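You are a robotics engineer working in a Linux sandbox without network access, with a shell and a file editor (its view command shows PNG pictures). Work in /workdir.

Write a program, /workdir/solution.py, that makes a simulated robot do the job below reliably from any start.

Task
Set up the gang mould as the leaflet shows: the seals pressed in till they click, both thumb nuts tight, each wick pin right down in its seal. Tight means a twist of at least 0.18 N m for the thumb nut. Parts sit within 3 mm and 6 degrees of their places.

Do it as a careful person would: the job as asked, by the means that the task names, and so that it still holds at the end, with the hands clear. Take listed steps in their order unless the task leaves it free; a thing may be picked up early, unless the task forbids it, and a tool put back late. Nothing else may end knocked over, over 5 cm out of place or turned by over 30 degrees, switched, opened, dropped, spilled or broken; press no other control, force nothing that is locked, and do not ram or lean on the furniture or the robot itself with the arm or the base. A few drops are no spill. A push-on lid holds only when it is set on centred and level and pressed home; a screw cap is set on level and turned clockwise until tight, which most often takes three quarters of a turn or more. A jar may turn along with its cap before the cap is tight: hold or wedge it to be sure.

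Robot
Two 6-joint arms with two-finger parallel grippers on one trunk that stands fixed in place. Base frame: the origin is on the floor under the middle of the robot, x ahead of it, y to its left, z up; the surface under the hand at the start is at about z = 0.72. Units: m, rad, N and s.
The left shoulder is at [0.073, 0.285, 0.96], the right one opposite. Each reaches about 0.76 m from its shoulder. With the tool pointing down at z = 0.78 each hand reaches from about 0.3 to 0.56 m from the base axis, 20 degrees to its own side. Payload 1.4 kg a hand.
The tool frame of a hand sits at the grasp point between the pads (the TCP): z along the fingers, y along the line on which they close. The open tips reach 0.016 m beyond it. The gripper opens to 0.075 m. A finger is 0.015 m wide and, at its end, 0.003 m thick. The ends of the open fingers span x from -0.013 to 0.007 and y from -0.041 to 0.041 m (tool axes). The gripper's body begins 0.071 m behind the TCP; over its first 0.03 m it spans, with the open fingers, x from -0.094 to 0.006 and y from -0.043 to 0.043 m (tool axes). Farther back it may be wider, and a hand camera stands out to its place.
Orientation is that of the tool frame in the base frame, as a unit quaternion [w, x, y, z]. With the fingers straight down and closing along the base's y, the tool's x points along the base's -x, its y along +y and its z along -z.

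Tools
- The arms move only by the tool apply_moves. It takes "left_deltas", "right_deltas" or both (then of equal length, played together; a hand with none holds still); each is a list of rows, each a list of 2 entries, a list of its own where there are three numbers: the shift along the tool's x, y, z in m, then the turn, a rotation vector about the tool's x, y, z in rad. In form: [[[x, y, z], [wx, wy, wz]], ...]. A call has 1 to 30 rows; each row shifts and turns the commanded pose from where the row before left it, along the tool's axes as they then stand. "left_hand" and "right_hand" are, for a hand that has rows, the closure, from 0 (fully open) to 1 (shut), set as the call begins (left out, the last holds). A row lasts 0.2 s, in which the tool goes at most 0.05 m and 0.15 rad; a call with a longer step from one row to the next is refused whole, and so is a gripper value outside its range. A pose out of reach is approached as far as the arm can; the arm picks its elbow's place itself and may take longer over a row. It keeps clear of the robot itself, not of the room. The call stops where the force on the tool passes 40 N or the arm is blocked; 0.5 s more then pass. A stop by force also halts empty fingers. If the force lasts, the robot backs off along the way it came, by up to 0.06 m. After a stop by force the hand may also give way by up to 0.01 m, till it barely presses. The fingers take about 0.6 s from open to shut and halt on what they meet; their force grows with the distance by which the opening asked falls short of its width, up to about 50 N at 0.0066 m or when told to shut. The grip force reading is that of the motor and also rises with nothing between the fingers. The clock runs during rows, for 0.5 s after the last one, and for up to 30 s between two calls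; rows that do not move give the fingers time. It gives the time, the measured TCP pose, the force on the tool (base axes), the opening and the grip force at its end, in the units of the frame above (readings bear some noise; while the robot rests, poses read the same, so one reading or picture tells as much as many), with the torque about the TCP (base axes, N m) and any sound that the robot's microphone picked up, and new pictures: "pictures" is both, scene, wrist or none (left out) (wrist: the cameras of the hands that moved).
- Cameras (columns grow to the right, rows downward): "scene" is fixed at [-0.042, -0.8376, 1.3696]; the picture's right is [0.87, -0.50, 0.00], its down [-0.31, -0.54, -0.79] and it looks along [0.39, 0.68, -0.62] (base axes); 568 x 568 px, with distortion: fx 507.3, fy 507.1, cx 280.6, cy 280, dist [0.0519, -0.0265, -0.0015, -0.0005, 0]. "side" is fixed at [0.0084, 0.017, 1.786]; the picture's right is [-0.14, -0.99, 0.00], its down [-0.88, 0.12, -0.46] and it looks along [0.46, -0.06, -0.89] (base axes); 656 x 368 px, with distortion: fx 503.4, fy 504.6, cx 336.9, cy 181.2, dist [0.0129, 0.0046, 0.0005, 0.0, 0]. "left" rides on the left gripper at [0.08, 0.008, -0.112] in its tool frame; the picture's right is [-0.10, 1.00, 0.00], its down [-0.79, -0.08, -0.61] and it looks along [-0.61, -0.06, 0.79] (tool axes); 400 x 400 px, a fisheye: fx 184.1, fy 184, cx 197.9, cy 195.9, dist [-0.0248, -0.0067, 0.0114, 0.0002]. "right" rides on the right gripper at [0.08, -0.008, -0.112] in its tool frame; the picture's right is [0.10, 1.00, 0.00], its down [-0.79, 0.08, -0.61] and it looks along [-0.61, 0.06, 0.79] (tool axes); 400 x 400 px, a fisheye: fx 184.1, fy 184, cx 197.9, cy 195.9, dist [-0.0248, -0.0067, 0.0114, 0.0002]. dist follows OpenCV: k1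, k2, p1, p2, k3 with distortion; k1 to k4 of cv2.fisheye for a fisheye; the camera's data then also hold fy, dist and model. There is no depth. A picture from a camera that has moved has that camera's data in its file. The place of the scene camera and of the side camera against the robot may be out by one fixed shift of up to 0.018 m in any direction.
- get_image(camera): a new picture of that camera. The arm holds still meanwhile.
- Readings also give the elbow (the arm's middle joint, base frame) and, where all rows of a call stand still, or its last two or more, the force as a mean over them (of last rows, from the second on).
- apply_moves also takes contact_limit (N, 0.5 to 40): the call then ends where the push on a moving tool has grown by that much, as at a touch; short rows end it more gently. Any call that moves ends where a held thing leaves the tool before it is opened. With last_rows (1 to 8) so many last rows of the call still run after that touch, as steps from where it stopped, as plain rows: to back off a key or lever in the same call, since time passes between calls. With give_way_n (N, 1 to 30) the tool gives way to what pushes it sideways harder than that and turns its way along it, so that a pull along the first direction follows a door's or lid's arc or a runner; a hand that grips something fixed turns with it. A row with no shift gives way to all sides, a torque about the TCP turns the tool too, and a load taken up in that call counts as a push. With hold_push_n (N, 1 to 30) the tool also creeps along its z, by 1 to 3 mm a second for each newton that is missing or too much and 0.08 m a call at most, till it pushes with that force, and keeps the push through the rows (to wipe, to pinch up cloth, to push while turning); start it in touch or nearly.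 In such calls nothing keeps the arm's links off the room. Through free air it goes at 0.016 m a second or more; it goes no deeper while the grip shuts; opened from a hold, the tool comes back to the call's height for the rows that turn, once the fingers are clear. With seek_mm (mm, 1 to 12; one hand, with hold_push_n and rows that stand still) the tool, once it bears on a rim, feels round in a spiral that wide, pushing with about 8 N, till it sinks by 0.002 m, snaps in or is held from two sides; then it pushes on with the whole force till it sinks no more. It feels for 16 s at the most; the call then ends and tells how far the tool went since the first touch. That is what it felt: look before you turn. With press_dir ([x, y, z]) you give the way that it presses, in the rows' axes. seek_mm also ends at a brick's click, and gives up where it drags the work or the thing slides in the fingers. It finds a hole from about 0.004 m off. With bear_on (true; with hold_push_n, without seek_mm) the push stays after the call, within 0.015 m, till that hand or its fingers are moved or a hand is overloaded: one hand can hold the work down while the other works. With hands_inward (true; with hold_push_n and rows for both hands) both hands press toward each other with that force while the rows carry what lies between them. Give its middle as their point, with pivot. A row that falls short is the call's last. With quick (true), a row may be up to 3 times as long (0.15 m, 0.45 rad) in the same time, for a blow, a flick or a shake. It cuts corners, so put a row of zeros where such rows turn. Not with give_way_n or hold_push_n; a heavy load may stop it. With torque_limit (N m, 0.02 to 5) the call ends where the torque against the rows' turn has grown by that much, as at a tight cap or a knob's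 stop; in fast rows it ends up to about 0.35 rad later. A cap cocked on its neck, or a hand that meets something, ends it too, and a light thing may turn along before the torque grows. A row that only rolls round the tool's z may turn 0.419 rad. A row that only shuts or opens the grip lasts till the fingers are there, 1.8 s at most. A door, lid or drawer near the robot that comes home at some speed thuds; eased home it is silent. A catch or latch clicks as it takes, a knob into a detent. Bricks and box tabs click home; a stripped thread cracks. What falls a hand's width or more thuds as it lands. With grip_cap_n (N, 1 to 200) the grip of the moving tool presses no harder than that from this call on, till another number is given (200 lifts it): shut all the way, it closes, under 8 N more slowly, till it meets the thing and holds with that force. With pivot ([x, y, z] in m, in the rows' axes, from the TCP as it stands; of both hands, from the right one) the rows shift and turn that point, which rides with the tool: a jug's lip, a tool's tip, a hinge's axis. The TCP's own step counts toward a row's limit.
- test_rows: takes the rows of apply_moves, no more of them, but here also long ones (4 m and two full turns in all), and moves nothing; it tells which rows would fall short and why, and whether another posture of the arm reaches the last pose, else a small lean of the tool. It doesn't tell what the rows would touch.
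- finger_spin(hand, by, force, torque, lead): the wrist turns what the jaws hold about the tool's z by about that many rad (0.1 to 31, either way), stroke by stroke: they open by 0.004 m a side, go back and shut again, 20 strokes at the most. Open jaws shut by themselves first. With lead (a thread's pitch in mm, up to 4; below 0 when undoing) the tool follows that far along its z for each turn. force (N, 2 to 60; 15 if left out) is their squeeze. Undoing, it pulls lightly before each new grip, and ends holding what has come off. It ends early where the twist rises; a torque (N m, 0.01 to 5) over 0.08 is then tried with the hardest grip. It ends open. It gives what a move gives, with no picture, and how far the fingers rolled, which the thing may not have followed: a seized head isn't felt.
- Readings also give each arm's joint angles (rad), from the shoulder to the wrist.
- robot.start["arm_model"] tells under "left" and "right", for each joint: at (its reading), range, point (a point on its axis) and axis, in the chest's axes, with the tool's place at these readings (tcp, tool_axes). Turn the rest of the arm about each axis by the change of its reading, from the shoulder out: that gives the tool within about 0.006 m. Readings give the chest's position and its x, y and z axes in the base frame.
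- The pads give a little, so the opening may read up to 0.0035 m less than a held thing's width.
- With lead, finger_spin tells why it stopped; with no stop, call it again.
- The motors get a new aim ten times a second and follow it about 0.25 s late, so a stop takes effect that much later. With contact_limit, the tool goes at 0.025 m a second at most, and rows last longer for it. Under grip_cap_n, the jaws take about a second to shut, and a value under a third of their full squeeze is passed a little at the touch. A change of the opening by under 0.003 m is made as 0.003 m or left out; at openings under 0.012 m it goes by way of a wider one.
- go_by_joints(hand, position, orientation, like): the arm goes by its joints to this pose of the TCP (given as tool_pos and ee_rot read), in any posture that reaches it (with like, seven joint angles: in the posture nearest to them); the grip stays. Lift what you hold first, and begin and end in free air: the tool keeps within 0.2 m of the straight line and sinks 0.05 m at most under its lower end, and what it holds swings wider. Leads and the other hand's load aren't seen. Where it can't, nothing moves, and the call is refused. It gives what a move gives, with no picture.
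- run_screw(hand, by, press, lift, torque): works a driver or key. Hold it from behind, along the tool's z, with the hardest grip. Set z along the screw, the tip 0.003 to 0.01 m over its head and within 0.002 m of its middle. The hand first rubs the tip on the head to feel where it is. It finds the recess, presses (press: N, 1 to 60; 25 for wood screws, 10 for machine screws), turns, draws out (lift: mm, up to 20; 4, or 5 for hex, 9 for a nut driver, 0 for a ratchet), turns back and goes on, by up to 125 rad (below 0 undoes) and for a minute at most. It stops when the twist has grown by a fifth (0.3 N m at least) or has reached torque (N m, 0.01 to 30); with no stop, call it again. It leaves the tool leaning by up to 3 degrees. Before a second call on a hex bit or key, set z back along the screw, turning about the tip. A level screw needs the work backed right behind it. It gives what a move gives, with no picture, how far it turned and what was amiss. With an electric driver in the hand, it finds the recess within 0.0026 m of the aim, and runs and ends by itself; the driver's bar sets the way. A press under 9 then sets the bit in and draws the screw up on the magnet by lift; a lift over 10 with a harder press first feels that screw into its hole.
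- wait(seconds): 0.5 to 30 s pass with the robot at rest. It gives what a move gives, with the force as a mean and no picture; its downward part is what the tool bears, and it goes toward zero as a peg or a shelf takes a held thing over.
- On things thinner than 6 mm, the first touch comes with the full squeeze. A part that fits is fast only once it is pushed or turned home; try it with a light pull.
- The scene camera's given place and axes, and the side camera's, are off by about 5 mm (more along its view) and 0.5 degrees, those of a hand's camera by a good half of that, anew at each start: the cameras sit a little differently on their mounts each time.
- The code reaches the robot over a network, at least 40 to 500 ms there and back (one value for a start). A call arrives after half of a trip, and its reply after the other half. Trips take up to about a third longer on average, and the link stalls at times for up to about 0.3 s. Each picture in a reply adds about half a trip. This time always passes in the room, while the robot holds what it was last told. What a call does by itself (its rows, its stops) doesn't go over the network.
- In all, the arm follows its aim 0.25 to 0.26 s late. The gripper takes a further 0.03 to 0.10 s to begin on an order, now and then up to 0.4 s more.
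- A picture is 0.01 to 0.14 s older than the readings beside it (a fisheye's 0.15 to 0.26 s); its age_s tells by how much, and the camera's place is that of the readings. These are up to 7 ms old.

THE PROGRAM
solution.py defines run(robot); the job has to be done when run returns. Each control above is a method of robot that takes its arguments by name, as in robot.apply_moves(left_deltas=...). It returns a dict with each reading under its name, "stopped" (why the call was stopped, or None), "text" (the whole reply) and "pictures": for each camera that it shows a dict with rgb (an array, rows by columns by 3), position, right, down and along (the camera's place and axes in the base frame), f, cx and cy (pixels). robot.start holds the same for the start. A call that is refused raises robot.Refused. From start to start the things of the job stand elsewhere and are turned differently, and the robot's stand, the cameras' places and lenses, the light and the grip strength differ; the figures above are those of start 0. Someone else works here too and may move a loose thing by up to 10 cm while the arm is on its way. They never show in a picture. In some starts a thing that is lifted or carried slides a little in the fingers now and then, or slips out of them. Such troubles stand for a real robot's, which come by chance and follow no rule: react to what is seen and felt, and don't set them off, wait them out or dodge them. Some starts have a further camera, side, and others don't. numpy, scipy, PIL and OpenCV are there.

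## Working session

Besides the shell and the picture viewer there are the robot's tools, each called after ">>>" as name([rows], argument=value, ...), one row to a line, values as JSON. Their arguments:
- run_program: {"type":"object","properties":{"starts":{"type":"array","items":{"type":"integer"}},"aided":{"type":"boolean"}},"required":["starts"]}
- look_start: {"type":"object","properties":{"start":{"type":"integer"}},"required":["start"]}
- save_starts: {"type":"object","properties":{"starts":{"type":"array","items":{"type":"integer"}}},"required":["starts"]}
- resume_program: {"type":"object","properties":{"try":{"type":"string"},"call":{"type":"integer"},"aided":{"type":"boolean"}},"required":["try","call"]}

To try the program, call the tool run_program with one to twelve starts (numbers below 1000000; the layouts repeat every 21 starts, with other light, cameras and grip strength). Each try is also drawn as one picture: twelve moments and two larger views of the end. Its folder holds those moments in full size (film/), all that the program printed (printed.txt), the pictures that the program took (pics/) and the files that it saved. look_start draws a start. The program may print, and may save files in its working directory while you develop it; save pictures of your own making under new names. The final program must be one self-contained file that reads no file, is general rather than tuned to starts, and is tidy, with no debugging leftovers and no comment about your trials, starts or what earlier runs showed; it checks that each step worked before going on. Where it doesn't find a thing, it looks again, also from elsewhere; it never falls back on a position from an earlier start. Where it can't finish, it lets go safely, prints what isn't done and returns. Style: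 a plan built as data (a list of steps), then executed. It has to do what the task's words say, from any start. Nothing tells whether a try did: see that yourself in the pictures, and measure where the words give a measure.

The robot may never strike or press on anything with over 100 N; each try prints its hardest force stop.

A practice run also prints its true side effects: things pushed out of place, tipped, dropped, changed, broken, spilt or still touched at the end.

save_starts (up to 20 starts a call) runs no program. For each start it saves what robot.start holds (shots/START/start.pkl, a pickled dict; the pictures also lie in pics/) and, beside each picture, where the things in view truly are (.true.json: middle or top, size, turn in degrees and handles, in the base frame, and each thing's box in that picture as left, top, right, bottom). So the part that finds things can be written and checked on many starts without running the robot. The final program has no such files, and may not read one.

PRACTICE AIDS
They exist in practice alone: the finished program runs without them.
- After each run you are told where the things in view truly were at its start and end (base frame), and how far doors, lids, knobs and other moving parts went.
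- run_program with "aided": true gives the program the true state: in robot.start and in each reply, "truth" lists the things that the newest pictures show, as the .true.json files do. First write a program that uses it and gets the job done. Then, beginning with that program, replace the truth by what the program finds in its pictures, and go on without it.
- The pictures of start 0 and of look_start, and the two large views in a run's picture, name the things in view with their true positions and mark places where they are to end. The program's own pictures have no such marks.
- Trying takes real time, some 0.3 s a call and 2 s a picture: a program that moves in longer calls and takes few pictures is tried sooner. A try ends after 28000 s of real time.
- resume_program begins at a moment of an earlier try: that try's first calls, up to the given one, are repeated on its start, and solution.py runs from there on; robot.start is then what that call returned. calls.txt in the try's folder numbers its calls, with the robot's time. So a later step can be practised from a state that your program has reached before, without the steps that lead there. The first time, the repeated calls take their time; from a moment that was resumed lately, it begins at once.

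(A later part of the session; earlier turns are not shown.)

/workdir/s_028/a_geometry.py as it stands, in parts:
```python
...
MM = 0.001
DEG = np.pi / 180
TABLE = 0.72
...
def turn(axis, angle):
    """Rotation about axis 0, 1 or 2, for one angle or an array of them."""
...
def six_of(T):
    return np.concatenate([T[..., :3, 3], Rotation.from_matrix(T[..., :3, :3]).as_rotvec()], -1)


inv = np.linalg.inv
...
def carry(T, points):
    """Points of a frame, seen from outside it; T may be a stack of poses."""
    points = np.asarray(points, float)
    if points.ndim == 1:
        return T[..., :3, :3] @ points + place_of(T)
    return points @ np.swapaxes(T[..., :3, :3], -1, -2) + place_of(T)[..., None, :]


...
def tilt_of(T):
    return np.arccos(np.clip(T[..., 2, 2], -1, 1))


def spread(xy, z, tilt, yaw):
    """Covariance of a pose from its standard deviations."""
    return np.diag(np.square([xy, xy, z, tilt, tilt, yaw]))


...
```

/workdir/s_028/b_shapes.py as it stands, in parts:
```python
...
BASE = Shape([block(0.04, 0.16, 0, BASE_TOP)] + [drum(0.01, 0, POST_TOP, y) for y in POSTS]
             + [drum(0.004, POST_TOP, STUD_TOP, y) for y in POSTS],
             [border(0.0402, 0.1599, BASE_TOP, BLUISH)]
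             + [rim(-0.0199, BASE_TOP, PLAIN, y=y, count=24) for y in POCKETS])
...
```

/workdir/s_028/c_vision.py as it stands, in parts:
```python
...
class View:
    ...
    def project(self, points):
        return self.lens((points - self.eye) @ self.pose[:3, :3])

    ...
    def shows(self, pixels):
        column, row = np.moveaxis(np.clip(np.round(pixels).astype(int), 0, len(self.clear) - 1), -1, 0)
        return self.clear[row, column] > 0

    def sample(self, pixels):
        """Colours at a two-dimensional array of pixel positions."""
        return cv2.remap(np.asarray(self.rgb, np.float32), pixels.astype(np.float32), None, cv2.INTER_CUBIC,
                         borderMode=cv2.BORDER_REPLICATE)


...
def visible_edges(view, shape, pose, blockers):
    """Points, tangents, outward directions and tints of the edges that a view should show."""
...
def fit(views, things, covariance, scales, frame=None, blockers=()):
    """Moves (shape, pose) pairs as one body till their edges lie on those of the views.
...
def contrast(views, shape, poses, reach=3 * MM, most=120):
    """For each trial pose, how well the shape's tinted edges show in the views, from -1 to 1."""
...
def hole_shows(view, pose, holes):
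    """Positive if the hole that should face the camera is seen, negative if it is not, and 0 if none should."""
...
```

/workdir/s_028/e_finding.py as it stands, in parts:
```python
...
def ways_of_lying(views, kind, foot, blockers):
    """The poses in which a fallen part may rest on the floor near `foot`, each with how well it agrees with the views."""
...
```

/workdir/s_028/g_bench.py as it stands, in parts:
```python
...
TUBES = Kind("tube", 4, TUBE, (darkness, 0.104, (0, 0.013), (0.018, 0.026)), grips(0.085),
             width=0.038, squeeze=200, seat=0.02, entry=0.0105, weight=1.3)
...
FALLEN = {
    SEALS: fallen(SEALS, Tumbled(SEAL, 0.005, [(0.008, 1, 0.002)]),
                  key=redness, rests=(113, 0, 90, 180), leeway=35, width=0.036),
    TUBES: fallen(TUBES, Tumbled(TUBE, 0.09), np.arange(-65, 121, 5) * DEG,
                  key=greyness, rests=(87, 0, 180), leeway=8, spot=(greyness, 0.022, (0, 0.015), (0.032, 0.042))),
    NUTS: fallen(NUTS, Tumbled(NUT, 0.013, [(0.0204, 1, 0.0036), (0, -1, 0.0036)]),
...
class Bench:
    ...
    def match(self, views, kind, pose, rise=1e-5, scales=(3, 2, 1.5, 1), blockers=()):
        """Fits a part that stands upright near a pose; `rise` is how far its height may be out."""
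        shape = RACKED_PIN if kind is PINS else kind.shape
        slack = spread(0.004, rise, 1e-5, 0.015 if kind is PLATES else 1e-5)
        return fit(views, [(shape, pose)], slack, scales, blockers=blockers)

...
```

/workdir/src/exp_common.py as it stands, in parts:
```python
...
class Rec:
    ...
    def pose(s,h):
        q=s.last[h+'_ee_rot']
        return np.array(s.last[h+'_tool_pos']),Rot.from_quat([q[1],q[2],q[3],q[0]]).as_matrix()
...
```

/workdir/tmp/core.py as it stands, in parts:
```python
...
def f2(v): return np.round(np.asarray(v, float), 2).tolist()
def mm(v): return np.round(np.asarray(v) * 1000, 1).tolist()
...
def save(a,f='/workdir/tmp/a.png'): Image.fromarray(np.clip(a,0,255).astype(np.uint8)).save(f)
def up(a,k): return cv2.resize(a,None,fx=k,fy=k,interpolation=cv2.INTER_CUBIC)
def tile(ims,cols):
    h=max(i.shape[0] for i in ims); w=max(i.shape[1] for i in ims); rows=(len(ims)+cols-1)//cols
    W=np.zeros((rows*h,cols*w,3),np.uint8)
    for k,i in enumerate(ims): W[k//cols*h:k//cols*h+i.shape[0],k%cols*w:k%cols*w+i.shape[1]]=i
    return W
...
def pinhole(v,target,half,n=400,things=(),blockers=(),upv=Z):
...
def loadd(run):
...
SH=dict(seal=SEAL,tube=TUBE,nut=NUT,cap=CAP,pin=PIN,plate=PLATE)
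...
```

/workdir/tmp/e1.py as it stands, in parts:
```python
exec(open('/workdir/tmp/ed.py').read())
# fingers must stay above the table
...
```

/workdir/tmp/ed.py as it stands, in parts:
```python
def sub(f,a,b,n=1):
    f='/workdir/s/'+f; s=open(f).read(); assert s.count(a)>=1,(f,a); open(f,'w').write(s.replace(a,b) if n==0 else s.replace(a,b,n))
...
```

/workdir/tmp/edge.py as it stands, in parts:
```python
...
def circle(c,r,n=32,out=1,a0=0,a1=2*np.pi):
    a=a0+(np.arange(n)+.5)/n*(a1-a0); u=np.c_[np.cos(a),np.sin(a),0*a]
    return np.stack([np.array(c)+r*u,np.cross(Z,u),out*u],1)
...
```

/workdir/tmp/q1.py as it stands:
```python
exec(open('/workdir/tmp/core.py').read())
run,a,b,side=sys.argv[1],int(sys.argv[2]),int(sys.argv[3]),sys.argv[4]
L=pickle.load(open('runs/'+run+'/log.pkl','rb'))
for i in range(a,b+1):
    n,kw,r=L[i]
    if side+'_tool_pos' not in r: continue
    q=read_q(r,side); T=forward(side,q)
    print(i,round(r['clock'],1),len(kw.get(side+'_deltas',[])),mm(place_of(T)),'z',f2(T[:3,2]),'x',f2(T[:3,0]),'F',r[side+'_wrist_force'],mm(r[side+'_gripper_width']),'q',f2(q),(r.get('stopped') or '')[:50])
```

View /workdir/tmp/a.png

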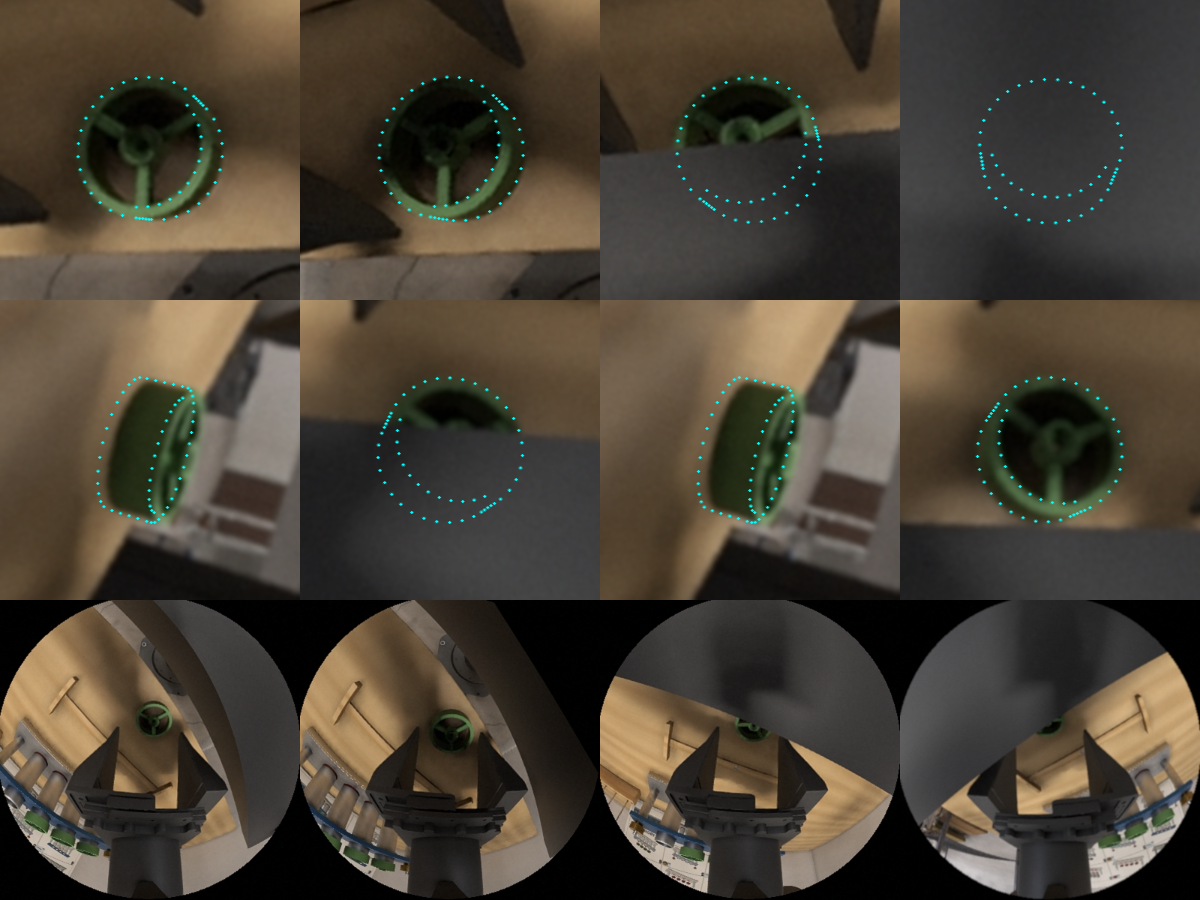

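```bash
cd /workdir && for s in 127 145; do grep -B9 -A1 "TROUBLE 258" runs/028_start$s/notes.txt | cut -c1-150;  python3 tmp/q1.py 028_start$s 255 259 left | cut -c1-150; done; grep -A12 "^inspect 302" runs/028_start127/notes.txt | cut -c1-120; python3 tmp/q1.py 028_start127 307 312 left | cut -c1-150; grep -B3 -A6 "TROUBLE 280" runs/028_start144/notes.txt | cut -c1-150; grep -A100 "^move plate" runs/028_start128/notes.txt | awk '/== ck/{exit} {print}' | grep -vE "over" | cut -c1-120
```

```text
inspect 249 tube [434.0, 367.4] [424.0, 390.0] [[0.74, 87.64], [0.64, 88.26], [0.48, 178.01], [0.34, 1.73]] 0.74
move tube left [3.88, 75.0, 0.0, -49.9] [459.3, 322.5, 740.0] ([393.7, 265.8, 722.6], [87.64, 8.0])
   look 251 None
   locate tube 146 0.41 [2.6, 4.0, 0.5]
   look 253 None
   locate tube 145 0.3 [0.5, -2.0, 0.2]
   settle 1 [-0.4, 0.4, -0.3]
   gripped 36.7 53.1
   ! 258 stopped in row 4 (left hand): the held thing left the tool; the commanded pose is now the measured one
TROUBLE 258 stand tube 2 on its seal the left arm stopped: stopped in row 4 (left hand): the held thing left the tool; the commanded pose is now the m
   look 264 (440, 0.95, [-0.1, 0.0, -0.4])
255 523.2 7 [430.4, 405.5, 753.6] z [0.09, -0.21, -0.97] x [0.44, -0.87, 0.23] F [-0.9, -0.3, -0.1] 58.1 q [0.49, 0.75, 1.83, 0.58, -0.24, 1.55] 
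256 524.7 3 [430.8, 405.4, 753.6] z [0.1, -0.21, -0.97] x [0.44, -0.87, 0.23] F [0.2, 0.2, 0.6] 36.7 q [0.49, 0.75, 1.83, 0.58, -0.23, 1.55] 
257 525.6 1 [429.6, 403.0, 764.1] z [0.09, -0.22, -0.97] x [0.44, -0.87, 0.23] F [2.1, 2.4, -3.3] 36.7 q [0.49, 0.72, 1.83, 0.62, -0.24, 1.55] 
258 528.2 28 [435.0, 385.8, 776.8] z [0.19, -0.24, -0.95] x [0.19, -0.94, 0.28] F [0.1, -0.7, 0.1] 0.0 q [0.47, 0.67, 1.89, 0.52, -0.31, 1.34] stopped
259 529.0 1 [436.5, 385.7, 778.1] z [0.2, -0.25, -0.95] x [0.19, -0.94, 0.29] F [-1.1, -0.4, -3.3] 0.0 q [0.47, 0.67, 1.88, 0.52, -0.32, 1.34] 
inspect 247 tube [322.8, 105.6] [298.0, 102.0] [[0.85, 87.01], [0.67, 89.06], [0.48, 177.26], [0.47, 1.27]] 0.85
move tube left [3.63, 75.0, 0.0, -60.0] [270.3, 104.5, 739.3] ([408.7, 115.8, 722.6], [87.01, 8.0])
   look 249 (337, 0.94, [0.3, -1.2, -0.2])
   locate tube 144 0.41 [0.7, -2.7, -1.1]
   look 251 (232, 0.94, [0.9, 1.6, 0.0])
   locate tube 145 0.39 [0.5, 0.9, 1.2]
   settle 3 [0.4, 0.1, -0.7]
   gripped 36.2 58.5
   ! 258 stopped in row 6 (left hand): the held thing left the tool; the commanded pose is now the measured one
TROUBLE 258 stand tube 2 on its seal the left arm stopped: stopped in row 6 (left hand): the held thing left the tool; the commanded pose is now the m
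   look 264 (456, 0.83, [0.7, -1.0, -0.6])
255 633.4 7 [364.7, 101.0, 753.9] z [-0.2, -0.03, -0.98] x [-0.98, -0.0, 0.2] F [0.0, -1.0, -1.2] 58.0 q [-0.47, 0.92, 1.48, 0.91, -0.12, 0.46] 
256 635.2 3 [364.9, 100.8, 754.3] z [-0.2, -0.03, -0.98] x [-0.98, -0.0, 0.2] F [1.4, -0.8, 0.0] 36.2 q [-0.47, 0.92, 1.48, 0.91, -0.12, 0.46] 
257 636.5 1 [364.3, 101.4, 763.4] z [-0.2, -0.03, -0.98] x [-0.98, 0.0, 0.2] F [-5.0, 3.1, -0.8] 36.2 q [-0.47, 0.9, 1.48, 0.94, -0.12, 0.46] 
258 639.4 19 [389.9, 92.4, 794.6] z [0.01, -0.29, -0.96] x [-0.98, 0.17, -0.06] F [-0.2, 0.3, 0.2] 0.0 q [-0.42, 0.68, 1.7, 0.63, -0.27, 0.26] stopped
259 640.6 1 [389.6, 91.9, 795.0] z [0.01, -0.29, -0.96] x [-0.98, 0.17, -0.06] F [0.8, 0.3, 0.0] 0.0 q [-0.42, 0.68, 1.7, 0.63, -0.27, 0.26] 
inspect 302 tube [440.8, 375.1] [432.0, 396.0] [[0.91, 86.39], [0.78, 88.19], [0.48, 178.1], [0.36, 2.3]] 0.91
move tube left [3.79, 75.0, 20.0, -49.9] [419.7, 422.2, 737.9] ([393.7, 265.8, 722.6], [86.39, 8.0])
   look 304 (120, 0.97, [1.3, 0.3, 0.4])
   locate tube 146 0.6 [1.6, -2.1, -0.5]
   look 306 (57, 0.96, [-0.9, -0.3, -0.1])
   locate tube 146 0.68 [-1.5, 1.5, 0.3]
   settle 2 [-0.0, -0.5, -1.4]
   gripped 37.4 52.5
   press 2.8 0.0 13.8 57.7 [-0.6, 0.4, 1.0]
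   let go 20.0 [50.0, 50.0, 50.0, 50.0, 50.0, 50.0]
move tube left [0.31, 15.0, 30.0, -70.02] [389.5, 264.5, 722.6] True
   look 320 (86, 1.0, [0.2, 0.4, 0.4])
   locate tube 146 0.91 [1.7, 0.7, -3.0]
307 652.5 1 [472.4, 334.2, 754.1] z [0.2, 0.32, -0.93] x [-0.45, 0.87, 0.2] F [-0.9, -0.4, -0.1] 58.1 q [-0.14, 0.79, 1.77, 0.42, 0.35, -1.02] 
308 654.5 7 [472.7, 334.7, 751.6] z [0.19, 0.32, -0.93] x [-0.45, 0.87, 0.21] F [-0.6, -0.1, 0.0] 58.1 q [-0.14, 0.81, 1.76, 0.42, 0.35, -1.01] 
309 656.6 7 [472.9, 335.0, 751.7] z [0.19, 0.32, -0.93] x [-0.45, 0.87, 0.21] F [-1.0, 0.1, 0.3] 58.1 q [-0.14, 0.81, 1.76, 0.42, 0.35, -1.02] 
310 658.1 3 [472.8, 335.4, 751.4] z [0.19, 0.32, -0.93] x [-0.45, 0.87, 0.21] F [-1.3, -0.4, -0.3] 37.4 q [-0.14, 0.81, 1.76, 0.43, 0.35, -1.02] 
311 659.0 1 [471.4, 334.8, 759.3] z [0.18, 0.33, -0.93] x [-0.44, 0.87, 0.22] F [-5.3, 1.4, -0.1] 37.4 q [-0.14, 0.79, 1.75, 0.46, 0.36, -1.02] 
312 663.6 17 [416.0, 258.0, 831.0] z [0.59, -0.7, -0.39] x [-0.21, 0.34, -0.92] F [-2.1, -0.4, 2.4] 37.4 q [0.22, 0.32, 2.58, -0.58, -0.96, -0.71] 
move tube left [0.46, 20.0, -20.0, -59.99] [412.3, 161.5, 722.6] True
   look 280 (579, 0.86, [0.6, 0.2, -0.2])
   locate tube 152 0.32 [2.6, -1.6, 0.9]
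TROUBLE 280 stand tube 4 on its seal the tube is not where it was
   look 286 (608, 0.83, [-0.5, -0.3, 0.6])
   look 288 (153, 0.83, [-0.1, -1.0, 1.2])
   look 290 (248, 0.9, [0.2, 0.1, -0.7])
   look 292 (526, 0.89, [-0.4, 0.4, -1.4])
   look 294 (708, 0.88, [0.7, 1.2, -1.4])
   look 296 (615, 0.8, [-0.4, 0.5, -1.6])
move plate right [1.62, 30.0, 0.0, -1.99] [388.0, 24.0, 732.0] True
   look 255 (515, 0.8, [2.7, 2.5, -1.5])
   locate plate 190 0.97 [-0.1, 0.3, -0.3]
   look 257 (184, 0.8, [-0.8, -0.9, 0.2])
   locate plate 186 0.9 [-1.0, -1.0, 0.4]
   settle 2 [0.7, 0.0, 1.4]
   gripped 55.8 57.7
   look 263 (224, 0.83, [-1.9, 1.2, -1.2])
   hold 166 0.96 [1.0, 0.0, -0.5, 0.1, 4.0, 3.1] 55.8 tip [0.0, -26.8, 1.5]
   look 265 None
   hold 166 0.91 [0.1, 0.0, 0.1, -0.9, -0.2, 0.2] 55.8 tip [0.0, -25.6, 1.5]
   look 268 None
   hold 166 0.9 [0.0, -0.0, -0.1, 1.0, 0.8, -0.4] 55.8 tip [0.1, -25.6, 1.7]
   at [-0.3, -0.9, -3.9] [-1.3, 0.7] [-1.1, 0.3, -1.9] 55.8 need -4.5
   at [0.9, -1.3, -2.9] [1.9, 0.8] [12.8, 4.9, 1.3] 55.8 need -4.5
   at [1.8, -1.2, -3.7] [-2.0, -2.2] [-1.6, 0.1, -0.2] 55.8 need -4.5
   look 282 None
   hold 166 0.87 [0.1, 0.0, -0.0, -0.4, 1.7, -0.9] 55.8 tip [0.1, -25.6, 1.6]
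   at [-0.4, -1.4, -3.7] [3.5, 0.8] [-0.6, -0.7, -0.7] 55.8 need -4.5
   at [-0.9, -1.8, -3.9] [8.3, 1.8] [-12.3, -4.6, -2.4] 55.8 need -4.5
   at [2.1, -1.9, -3.8] [-2.3, 0.6] [-0.6, -0.4, -1.6] 55.8 need -4.5
   look 298 None
   hold 166 0.88 [-0.0, -0.0, 0.1, -0.2, -0.2, -0.1] 55.8 tip [0.1, -25.5, 1.6]
   at [0.4, 0.2, -3.5] [5.0, 2.0] [-2.4, -0.9, -1.4] 55.8 need -4.5
   at [0.3, -2.3, -3.6] [3.8, 3.2] [-2.0, -0.2, -1.2] 55.8 need -4.5
   at [2.2, -1.8, -3.8] [7.7, 3.5] [-0.7, 0.7, 0.4] 55.8 need -4.5
   look 310 None
   hold 166 0.9 [0.0, -0.0, -0.1, 0.3, -2.3, -0.2] 55.8 tip [0.1, -25.5, 1.7]
   at [-1.0, -0.6, -3.2] [-0.2, 0.2] [1.2, 0.4, -1.0] 55.8 need -4.5
   at [2.5, -3.1, -3.2] [2.5, 2.7] [5.7, 3.9, 0.9] 55.8 need -4.5
   at [0.8, 0.5, -3.9] [7.2, 4.3] [-4.9, -1.9, -2.5] 55.8 need -4.5
   look 322 None
   hold 166 0.91 [-0.0, -0.0, 0.0, 0.4, -2.9, -0.2] 55.8 tip [0.1, -25.4, 1.6]
   at [-4.0, -0.8, -2.1] [14.3, 7.0] [9.7, 3.5, 0.9] 55.8 need -4.5
   at [2.4, -1.8, -3.5] [3.7, 7.5] [3.2, 1.7, 0.4] 55.8 need -4.5
   at [-1.2, -0.3, -3.0] [13.4, 8.0] [-4.8, -0.7, -1.7] 55.8 need -4.5
   look 336 None
   hold 165 0.91 [0.0, 0.0, 0.1, 0.3, -5.2, -0.7] 55.8 tip [0.0, -25.5, 1.6]
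   at [-0.5, -3.3, -3.3] [6.6, 3.0] [-3.9, -1.4, -2.1] 55.8 need -4.5
   look 345 (262, 0.95, [-3.6, 0.6, 0.1])
   hold 165 0.93 [-0.0, -0.0, 0.1, -1.1, -1.5, 0.3] 55.8 tip [0.1, -25.5, 1.7]
   look 348 None
   hold 165 0.89 [0.1, -0.0, -0.1, -0.2, 0.5, 0.1] 55.8 tip [0.0, -25.6, 1.7]
   at [0.7, -3.9, -10.5] [13.1, 16.7] [-13.6, -4.8, -3.4] 55.8 need -4.5
   at [0.8, -3.7, 13.9] [11.8, 18.2] [-1.8, -0.2, -3.7] 55.8 need 23.0
   at [-0.0, -3.2, 5.5] [4.3, 14.3] [-2.2, -0.6, -3.9] 55.8 need 13.0
   at [-0.0, -2.7, -0.9] [9.8, 13.9] [7.8, 4.0, -1.8] 55.8 need 3.0
   let go 20.0 [14.8, 13.3, 11.8, 10.3, 8.8, 7.3]
   look 363 (218, 1.0, [-1.2, 2.2, 1.8])
  seen plate 125 [0.99, 0.08] [-0.4, -0.9, -0.1, -1.1, 4.0, 0.0]
```

```bash
cd /workdir && grep -n "^TUBE\|^SEAL\|^NUT \|^NUT=\|^CAP\|^PIN" -A2 s/b_shapes.py | cut -c1-200; sed -n '/^class Tumbled/,/^[A-Z]/p' s/b_shapes.py; sed -n '/^def hole_shows/,$p' s/e_finding.py; cat > tmp/q3.py <<'E'
exec(open('/workdir/tmp/core.py').read())
ims=[]
for run,ns,c in (('028_start127',(245,247,249,253,298,300,302,306),(.435,.37)),('028_start145',(243,245,247,251),(.32,.105))):
  V=loadd('runs/'+run)
  for n in ns:
    v=V[n]; ims.append(pinhole(v,[*c,.74],.085,300,[],upv=Z))
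save(tile(ims,4))
E
python3 tmp/q3.py
```

```text
132:SEAL = Shape([drum(0.019, 0, 0.007), drum(0.0156, 0.007, 0.015), drum(0.013, 0.015, 0.0166)],
133-             [rim(0.019, 0, REDDISH, NEAR), rim(0.019, 0.007, REDDISH, FAR), rim(0.0141, 0.0166, REDDISH, FAR),
134-              rim(0.0156, 0.00704, PLAIN, NEAR)],
--
136:TUBE = Shape([drum(0.019, 0, 0.102), drum(0.0228, 0.073, 0.076), drum(0.017, 0.102, 0.104)],
137-             [rim(-0.0157, 0.104, -DARK), rim(0.019, 0.102, PLAIN, NEAR), rim(0.02275, 0.076, PLAIN),
138-              rim(0.019, 0.0761, PLAIN, NEAR), rim(0.019, 0, PLAIN, NEAR)],
--
141:CAP = Shape([drum(0.023, 0, 0.0156), drum(0.0065, 0.0156, HUB_TOP)],
142-            [rim(0.0229, 0, GREENISH, NEAR), rim(0.0229, 0.0156, GREENISH, FAR), rim(-0.0195, 0.0156, PLAIN, FAR)],
143-            [(0.0229, 0, 0.0156, 0, GREENISH)])
144:NUT = Shape([drum(0.0146, 0.0075, 0.0204), drum(0.0081, 0, 0.0075)],
145-            [rim(0.0146, 0.0075, BRASSY, NEAR), rim(0.0146, 0.0204, PLAIN), rim(-0.004, 0.0204, -DARK, count=12),
146-             rim(0.0081, 0, PLAIN, NEAR, count=16)],
--
148:PIN = Shape([drum(0.0064, 0.129, 0.1457), drum(0.0015, 0, 0.129)],
149-            [rim(0.0064, 0.129, DARK, NEAR, count=12), rim(0.0064, 0.1457, DARK, FAR, count=12)],
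150-            [(0.0064, 0.129, 0.1457, 0, DARK), (0.0017, 0.008, 0.126, 0, DARK)])
--
152:PIN_POINT = 0.0015  # the height at which the rod is last seen
153-RACK = Shape([block(0.014, 0.09, 0, 0.04)])
154-MOULD = Shape([block(0.028, 0.158, 0, 0.125), block(0.023, 0.104, 0, 0.136)])
class Tumbled(Shape):
    """A round part that may lie any way up. Its edges are its silhouette, in pictures that are keyed to its colour.

    `middle` is the height on its axis about which it is turned, and `holes` has the height, the side (1 for
    the top, -1 for the foot) and the radius of each dark hole on the axis.
    """

    def __init__(self, shape, middle, holes=()):
        rims = []
        for (radius, *ends), end in product(shape.solids[:, 4:], (0, 1)):
            rims.append(rim(radius, ends[end], -DARK, count=8 + int(2 * radius / MM)))
            rims[-1][:, 8] = 2 * end - 1
        super().__init__(shape.solids, rims, [(*solid, 0, -DARK) for solid in shape.solids[:, 4:]])
        self.middle, self.holes, self.length = middle, holes, shape.solids[:, 6].max()

    def outline(self, eye):
        rows = super().outline(eye)
        rays = rows[:, :3] - eye
        across = np.cross(rays, rows[:, 3:6])
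        rows[:, 6:9] = across * (np.sign((across * rows[:, 6:9]).sum(1)) / (norm(across) + 1e-12))[:, None]
        return rows[~self.hides(eye, eye + 2 * (rays + 0.4 * MM * rows[:, 6:9]))]

    def lying(self, tilt):
        """Its pose on a floor through the origin, with the axis tilted that far and the middle over the origin."""
        lowest = (self.solids[:, 5:] * np.cos(tilt) - self.solids[:, 4:5] * np.sin(tilt)).min()
        return shift([-self.middle * np.sin(tilt), 0, -lowest]) @ turn(1, tilt)


POCKETS = (np.arange(4) - 1.5) * 0.054
```

View /workdir/tmp/a.png

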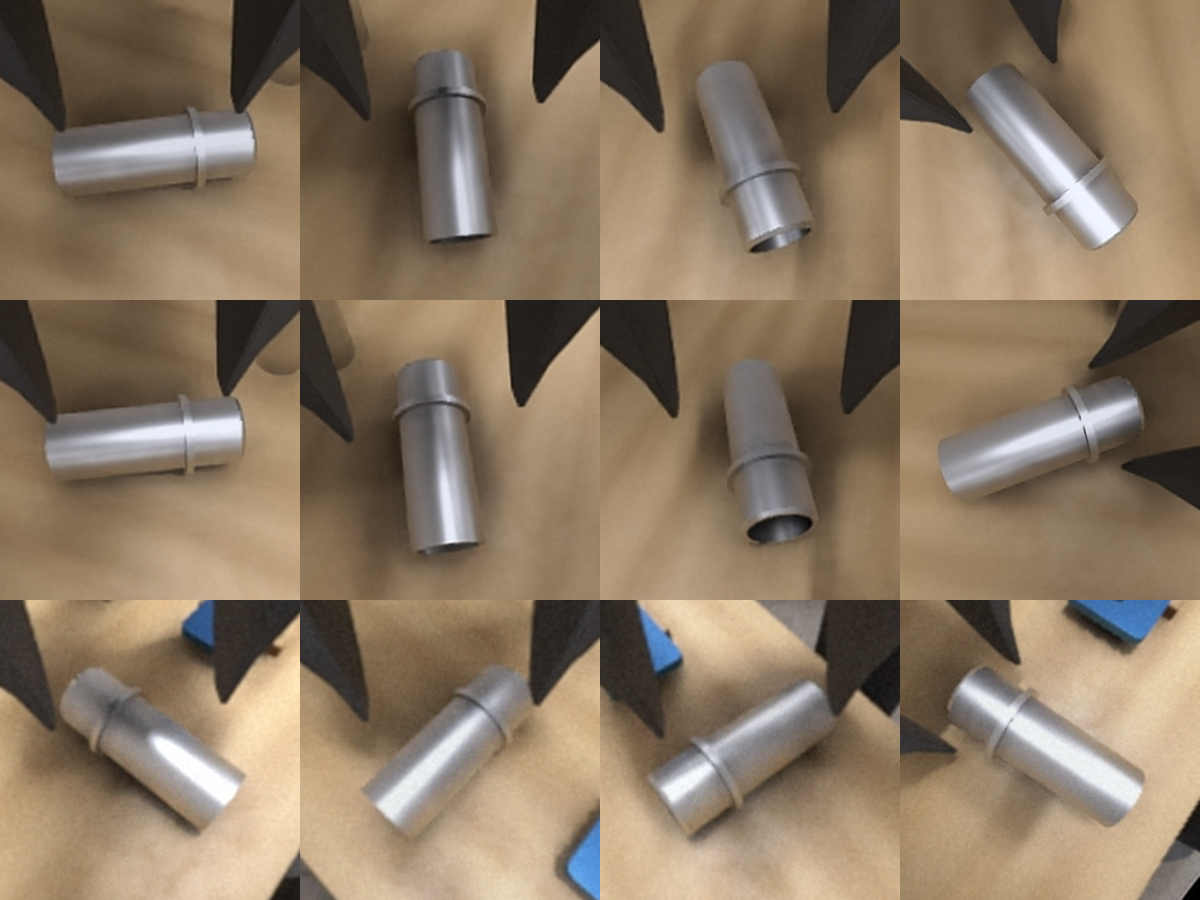

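```bash
cd /workdir && sed -n '120,201p' s/c_vision.py; sed -n '/^def fit_tumbled/,$p' s/e_finding.py; grep -n "hole_shows" s/*.py; cat tmp/att.py
```

```text
        for _ in range(5):
            misfit = (offsets - slopes @ step) / (0.5 * scale)
            weighted = slopes.T * strengths / (strengths + 6) / (1 + misfit ** 2) ** 2 / (0.5 * scale) ** 2
            step = np.linalg.solve(weighted @ slopes + stiffness, weighted @ offsets - stiffness @ six)
        six = six + step
    fitting = (strengths > 3) & (abs(offsets - slopes @ step) < 0.7)
    return Match(frame @ rigid(six), inv(weighted @ slopes + stiffness), len(fitting),
                 fitting.sum() / max(len(fitting), 1))


def best_fit(view, bodies, covariance, frame, blockers, leaps):
    """Fits the likeliest of some (shape, pose) pairs; if none fits well, begins anew after each leap in `frame`."""
    def best(starts):
        return max((fit([view], [(shape, start @ inv(frame) @ pose)], covariance, (4, 3, 2, 1.5, 1), start, blockers)
                    for start, (shape, pose) in product(starts, bodies)), key=lambda match: match.support)

    near = best([frame])
    far = best(frame @ leaps) if near.support < 0.68 else near
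    return far if far.support > near.support + 0.2 else near


def contrast(views, shape, poses, reach=3 * MM, most=120):
    """For each trial pose, how well the shape's tinted edges show in the views, from -1 to 1."""
    total, count = np.zeros(len(poses)), np.full(len(poses), 10.0)
    for view in views:
        rows = shape.outline(carry(inv(poses[len(poses) // 2]), view.eye))
        rows = rows[rows[:, 9:12].any(1)]
        rows = rows[::len(rows) // most + 1]
        inside, outside = (view.project(carry(poses, rows[:, :3] + s * reach * rows[:, 6:9])) for s in (-1, 1))
        seen = view.shows(inside) & view.shows(outside)
        total += (np.tanh(((view.sample(inside) - view.sample(outside)) * rows[:, 9:12]).sum(-1) / 20) * seen).sum(1)
        count += seen.sum(1)
    return total / count


def hole_shows(view, pose, holes):
    """Positive if the hole that should face the camera is seen, negative if it is not, and 0 if none should."""
    eye = carry(inv(pose), view.eye)
    for z, side, radius in holes:
        if side * (eye[2] - z) > 0.45 * norm(eye):
            rings = np.vstack([rim(ring, z, PLAIN, count=12)[:, :3] for ring in (0.4 * radius, 1.2 * radius + MM)])
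            pixels = view.project(carry(pose, rings)) + np.array(list(product((-1, 0, 1), repeat=2)))[:, None]
            inner, outer = np.split(np.log(np.maximum(view.sample(pixels), 0).sum(-1) + 30), 2, axis=1)
            return np.clip((np.quantile(outer, 0.3, axis=1) - inner.mean(1)).max() / 0.2, 0, 1.5) - 0.6
    return 0.0


def rod_end(view, pose, guess):
    """The height on a pin at which the dark line of its rod ends in the picture; None if that is not plain to see."""
    heights = guess + np.arange(32, -26, -0.5) * MM
    across = np.cross(pose[:3, 2], place_of(pose) - view.eye)
    offsets = np.array([-4.5, -3.5, -0.6, 0.6, 3.5, 4.5])[:, None] * MM * across / norm(across)
    pixels = view.project(carry(pose, heights[:, None] * Z)[:, None] + offsets)
    left, middle, right = np.log(np.maximum(view.sample(pixels), 0).sum(-1) + 30).reshape(-1, 3, 2).mean(-1).T
    ridge = np.minimum(left, right) - middle
    ends = np.arange(24, len(heights) - 16)
    above = np.array([ridge[end - 20:end].mean() for end in ends])
    below = np.array([abs(ridge[end:end + 16]).mean() for end in ends])
    best = (np.minimum(above, 0.15 + 0.2 * above) - below).argmax()
    around = slice(ends[best] - 8, ends[best] + 10)
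    note('   rod', mm(heights[ends[best]] - guess), f2([above[best], below[best], np.ptp([left[around], right[around]])]))  #D
    if above[best] < 0.08 or below[best] > min(0.1, 0.4 * above[best]) or np.ptp([left[around], right[around]]) > 0.6:
        return None
    half = np.cumsum(ridge[around] - above[best] / 2).argmax()
    return heights[around][half]


def pull_to_rod_end(view, match, pose):
    """Corrects the match of a pin at `pose` so that its rod ends where it is seen to; returns by how much."""
    ends = (rod_end(view, pose, PIN_POINT + guess) for guess in (0, 0.03, -0.03))
    seen = next((end for end in ends if end is not None), None)
    if seen is None:
        return np.inf
    end, axis = carry(pose, PIN_POINT * Z), pose[:3, 2]
    ray = (end - view.eye) / norm(end - view.eye)
    normal = axis - (axis @ ray) * ray
    slope = (np.array([normal, np.cross(end - place_of(match.pose), normal)]) @ match.pose[:3, :3]).ravel()
    gain = match.covariance @ slope / (slope @ match.covariance @ slope + (0.4 * MM * norm(normal)) ** 2)
    match.pose = match.pose @ rigid(gain * (normal @ axis) * (seen - PIN_POINT))
    return abs(seen - PIN_POINT)


def fit_tumbled(keys, shape, pose, blockers):
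    """Fits a part that may lie any way up to keyed views."""
    frame = shift(carry(pose, shape.middle * Z))
    match = fit(keys, [(shape, pose)], spread(0.005, 0.0003, 0.02, 0.1), (5, 4, 3, 2, 1.5), frame, blockers)
    match.pose = match.pose @ inv(frame) @ pose
    return match


def ways_of_lying(views, kind, foot, blockers):
    """The poses in which a fallen part may rest on the floor near `foot`, each with how well it agrees with the views."""
    shape, keys, ways = kind.shape, [view.keyed(kind.key) for view in views], []
    along = np.arange(-9, 82 if kind.name == "tube" else 10, 3) * MM
    offsets = shift(list(product(along, np.arange(-9, 10, 3) * MM, [0])))
    for tilt in np.array(kind.rests) * DEG:
        yaws = np.linspace(0, 2 * np.pi, 2 * int((shape.length + 0.015) * np.sin(tilt) / 0.003) or 1, endpoint=False)
        trials = standing(*foot, yaws)[:, None] @ offsets @ shape.lying(tilt)
        scores = np.array([contrast(keys, shape, poses, min(shape.solids[:, 4].min(), 3 * MM), 60) for poses in trials])
        best = scores.max(1).argmax()
        for k in {best, (best + len(yaws) // 2) % len(yaws)}:
            pose, agreement = fit_tumbled(keys, shape, trials[k, scores[k].argmax()], blockers).pose, []
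            for view, key in zip(views, keys):
                match = fit([key], [(shape, pose)], spread(0.0007, 0.0007, 0.001, 0.001), (3, 2, 1.5, 1), None, blockers)
                agreement.append(0.5 * match.support + contrast([key], shape, pose[None], 1.5 * MM)[0]
                                 + 0.3 * hole_shows(view, match.pose, shape.holes))
            ways.append((np.mean(agreement), pose))
    return sorted(ways, key=lambda way: -way[0])


def find_rack(scores):
    """The place where four pin heads stand in a row."""
    best = (0, None)
    for yaw in np.arange(-30, 31) * DEG:
        holes = carry(turn(2, yaw), RACK_HOLES[:, None] * Y)[:, :2] / CELL
        row = np.min([cv2.warpAffine(scores, np.array([[1, 0, -j], [0, 1, -i]]), scores.shape[::-1]) for i, j in holes], 0)
        if row.max() > best[0]:
            best = row.max(), standing(*GRID.reshape(-1, 2)[row.argmax()], TABLE, yaw)
    if best[0] < 0.2:
        raise Trouble("the pins are not in view")
    return best[1]


s/c_vision.py:155:def hole_shows(view, pose, holes):
s/e_finding.py:182:                                 + 0.3 * hole_shows(view, match.pose, shape.holes))
exec(open('/workdir/tmp/lab.py').read().split("if __n"+"ame__")[0])
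KN={k.name:k for k in FALLEN.values()}
def groups(pat):
    G={}
    for run,n,name,lab,xy,v in labelled(pat):
        key=next((k for k in G if k[0]==run and k[2]==name and k[3]==lab and n-G[k][-1][0]<=3),(run,n,name,lab)); G.setdefault(key,[]).append((n,xy,v))
    return G
FIX={('026_start10',182):180,('026_start10',155):180,('026_start2',200):0,('026_start9',69):None}
if __name__=='__main__':
  ims=[]
  for (run,n,name,lab),rows in groups(sys.argv[1]).items():
    lab=FIX.get((run,n),lab)
    if lab is None or name not in sys.argv[2]: continue
    V=[r[2] for r in rows]; xy=rows[-1][1]; k=KN[name]
    b=object.__new__(Bench); b.base=V[0].base; S=b.spots(V,k)*np.exp(-(norm(GRID-xy)/.07)**2); xy=(best_spots(S,1,.15)+[xy])[0]
    t=time.time(); out=ways_of_lying(V,k,np.r_[xy,TABLE],())
    print(run[4:],n,name,lab,'%.2f'%S.max(),' '.join('[%d %.2f]'%(round(tilt_of(p)/DEG),a) for a,p in out[:3]),'%.1fs'%(time.time()-t))
    for v in V[:2]: ims.append(pinhole(v,carry(out[0][1],k.shape.middle*Z),.035 if name not in('tube','pin') else .08,180,[(k.shape,out[0][1])]))
  save(tile(ims,8))
```

```bash
cd /workdir && cat > tmp/e2.py <<'E'
exec(open('/workdir/tmp/ed.py').read())
sub('c_vision.py', "def rod_end(view", '''def collar_shows(view, pose):
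    """From -1 to 1: how much clearer a line runs across a tube at its collar than as far from the other end."""
    eye, sharpness = carry(inv(pose), view.eye), []
    sides = 0.02 * turn(2, np.arctan2(eye[1], eye[0]) + np.linspace(-0.7, 0.7, 7))[:, None, :3, 0]
    for height in (0.0745, 0.0295):
        pixels = view.project(carry(pose, sides + (height + np.arange(-12, 12, 0.5) * MM)[:, None] * Z))
        if view.shows(pixels).all(1).sum() < 3:
            return 0.0
        brightness = np.log(np.maximum(view.sample(pixels), 0).sum(-1) + 30)[view.shows(pixels).all(1)]
        sharpness.append(np.median(abs(gaussian_filter1d(brightness, 1.5, order=2))[:, 4:-4].max(1)))
    return (sharpness[0] - sharpness[1]) / (sum(sharpness) + 1e-3)


def rod_end(view''')
sub('e_finding.py', '''                agreement.append(0.5 * match.support + contrast([key], shape, pose[None], 1.5 * MM)[0]
                                 + 0.3 * hole_shows(view, match.pose, shape.holes))''', '''                mark = collar_shows(view, match.pose) if kind.name == "tube" else hole_shows(view, match.pose, shape.holes)
                agreement.append(0.5 * match.support + contrast([key], shape, pose[None], 1.5 * MM)[0] + 0.3 * mark)''')
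E
python3 tmp/e2.py; cat > tmp/q3.py <<'E'
exec(open('/workdir/tmp/core.py').read())
import re
k=FALLEN[TUBES]
for run in ['028_start127','028_start145','028_start144','027_start2','027_start3','027_start10','027_start28']:
  V=loadd('runs/'+run)
  for l in open('runs/%s/notes.txt'%run):
    m=re.match(r'inspect (\d+) tube \[.*?\] \[(.*?), (.*?)\]',l)
    if m:
      n=int(m[1]); vs=[V[i] for i in sorted(V) if i<=n][-3:]
      out=ways_of_lying(vs,k,np.array([float(m[2])/1000,float(m[3])/1000,TABLE]),())
      print(run,n,' '.join('[%d %d %.2f %s]'%(tilt_of(p)/DEG,np.arctan2(p[1,2],p[0,2])/DEG,a,f2([collar_shows(v,p) for v in vs])) for a,p in out[:3]))
E
python3 tmp/q3.py
```

```text
028_start127 249 [88 -63 0.90 [0.83, 0.88, 0.9]] [1 158 0.48 [0.66, -0.0, 0.64]] [87 115 0.48 [-0.79, -0.87, -0.89]]
028_start127 302 [86 -65 1.16 [0.83, 0.87, 0.83]] [88 111 0.53 [-0.78, -0.87, -0.81]] [2 13 0.48 [0.82, 0.21, 0.19]]
028_start145 224 [86 83 1.00 [0.26, 0.81, 0.58]] [89 -94 0.50 [-0.23, -0.78, -0.44]] [1 147 0.47 [0.55, 0.08, 0.36]]
028_start145 247 [87 0 1.04 [0.54, 0.71, 0.63]] [1 14 0.60 [0.59, 0.29, 0.4]] [89 -179 0.48 [-0.57, -0.69, -0.66]]
028_start145 302 [88 1 1.05 [0.71, 0.73, 0.77]] [89 -177 0.45 [-0.75, -0.74, -0.81]] [0 50 0.45 [0.4, 0.22, 0.29]]
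028_start144 263 [86 93 0.80 [0.57, 0.79, 0.77]] [87 -86 0.44 [-0.61, -0.79, -0.68]] [179 46 0.27 [0.13, -0.28, 0.12]]
027_start2 93 [83 -1 1.09 [0.69, 0.6, 0.79]] [91 179 0.53 [-0.6, -0.42, -0.74]] [0 -140 0.52 [0.34, 0.42, 0.58]]
027_start3 92 [87 119 1.18 [0.66, 0.89, 0.84]] [88 -61 0.62 [-0.67, -0.9, -0.83]] [1 6 0.48 [-0.0, 0.4, 0.78]]
027_start10 94 [86 55 1.07 [0.43, 0.77, 0.79]] [89 -125 0.49 [-0.47, -0.7, -0.83]] [1 -169 0.39 [0.39, 0.29, -0.14]]
027_start28 91 [87 -59 1.00 [0.89, 0.83, 0.84]] [2 -26 0.53 [0.43, 0.81, -0.16]] [88 121 0.41 [-0.89, -0.83, -0.81]]
```

```bash
cd /workdir && sed -n '/^def sight/,/^def find_plate/p' s/e_finding.py | head -50; grep -c "look .* None" runs/028_*/notes.txt; grep -c "   look " runs/028_*/notes.txt | head -3; cat > tmp/q3.py <<'E'
exec(open('/workdir/tmp/core.py').read())
V=loadd('runs/028_start128'); ims=[]
for n in (265,268,345,348):
    v=V[n]; things=[(BASE,v.base)]+[(SH[k],p) for k,p in v.parts if k=='tube']; bl=[(SH[k],p) for k,p in v.parts]
    im=up(v.rgb,1.5)
    for sh,p in things:
        for u in v.project(visible_edges(v,sh,p,[b for b in bl if b[1] is not p])[0]): cv2.circle(im,(int((u[0]*1.5+.25)*16),int((u[1]*1.5+.25)*16)),10,(255,0,0),-1,cv2.LINE_AA,4)
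    ims.append(im)
    for sc in ((3,2,1.5,1,1),(6,4,3,2,1.5,1,1)):
        m=fit([v],things,spread(.004,.004,.012,.012),sc,v.pose,bl); print(n,sc[0],m.count,f2(m.support),mm(six_of(inv(v.pose)@m.pose)))
save(tile(ims,2))
E
python3 tmp/q3.py
```

```text
def sight(view, landmarks, slack, scales, blockers=()):
    """Corrects a view's camera pose by the landmarks in it; `slack` is how far it may be out (m, rad)."""
    match = fit([view], landmarks, spread(slack[0], slack[0], slack[1], slack[1]), scales, view.pose, blockers)
    if match.support < 0.4 or match.count * match.support < 40:
        return None
    view.pose = view.pose @ inv(match.pose) @ view.pose
    return match


def calibrate(arm, views, landmarks, rough):
    """Calibrates an arm by views of landmarks, and gives the views their true poses."""
    arm.sightings = []
    for view in views:
        view.pose = arm.camera(view.q)
        if rough:
            aim_roughly(view, *landmarks[0])
        match = sight(view, landmarks, (0.01, 0.04), (6, 5, 4, 3, 2, 1.5, 1) if rough else (3, 2, 1.5, 1, 1))
        if match:
            arm.sightings.append((view.q, view.pose, match.covariance))
    if len(arm.sightings) < 3:
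        raise Trouble(f"the {arm.side} camera does not show the mould well enough")
    arm.calibrate()
    for view in views:
        view.pose = arm.camera(view.q)
        sight(view, landmarks, (0.001, 0.002), (2, 1.5, 1), ())


def find_leaflet(views, base):
    """The white card that leans behind the base."""
    pose = base
    for xs, ys, yaws, reach in ((np.arange(50, 240, 8), np.arange(-150, 151, 15), np.arange(-15, 16, 3), 8 * MM),
                                (np.arange(-8, 9, 2), np.arange(-15, 16, 3), np.arange(-2, 3), 3 * MM)):
        trials = pose @ standing(*np.array(list(product(xs * MM, ys * MM, [0], yaws * DEG))).T)
        pose = trials[contrast(views, LEAFLET, trials @ LEAFLET_LEAN, reach, 40).argmax()]
    return pose @ LEAFLET_LEAN


def redness(r, g, b):
    return (r - g - 0.45) / 0.3


def greenness(r, g, b):
    return (g - np.maximum(r, b) - 0.02) / 0.1


def blueness(r, g, b):
    return (b - r - 0.1) / 0.3


def brassiness(r, g, b):
runs/028_start127/notes.txt:36
runs/028_start128/notes.txt:27
runs/028_start130/notes.txt:26
runs/028_start131/notes.txt:43
runs/028_start132/notes.txt:28
runs/028_start133/notes.txt:68
runs/028_start136/notes.txt:23
runs/028_start140/notes.txt:34
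runs/028_start142/notes.txt:29
runs/028_start143/notes.txt:32
runs/028_start144/notes.txt:34
runs/028_start145/notes.txt:36
runs/028_start127/notes.txt:156
runs/028_start128/notes.txt:113
runs/028_start130/notes.txt:113
265 3 339 0.35 [2.1, 1.9, -0.2, 6.7, -15.0, 2.6]
265 6 353 0.89 [-4.5, -2.0, -2.2, -8.8, -1.5, 6.9]
268 3 0 0.0 [-0.0, 0.0, 0.0, 0.0, -0.0, 0.0]
268 6 0 0.0 [-0.0, 0.0, 0.0, 0.0, -0.0, 0.0]
345 3 212 0.99 [-0.3, 0.0, -0.1, -0.5, 1.2, 1.5]
345 6 212 0.99 [-0.3, 0.0, -0.1, -0.5, 1.2, 1.5]
348 3 0 0.0 [0.0, 0.0, 0.0, -0.0, 0.0, 0.0]
348 6 0 0.0 [0.0, 0.0, 0.0, -0.0, 0.0, 0.0]
```

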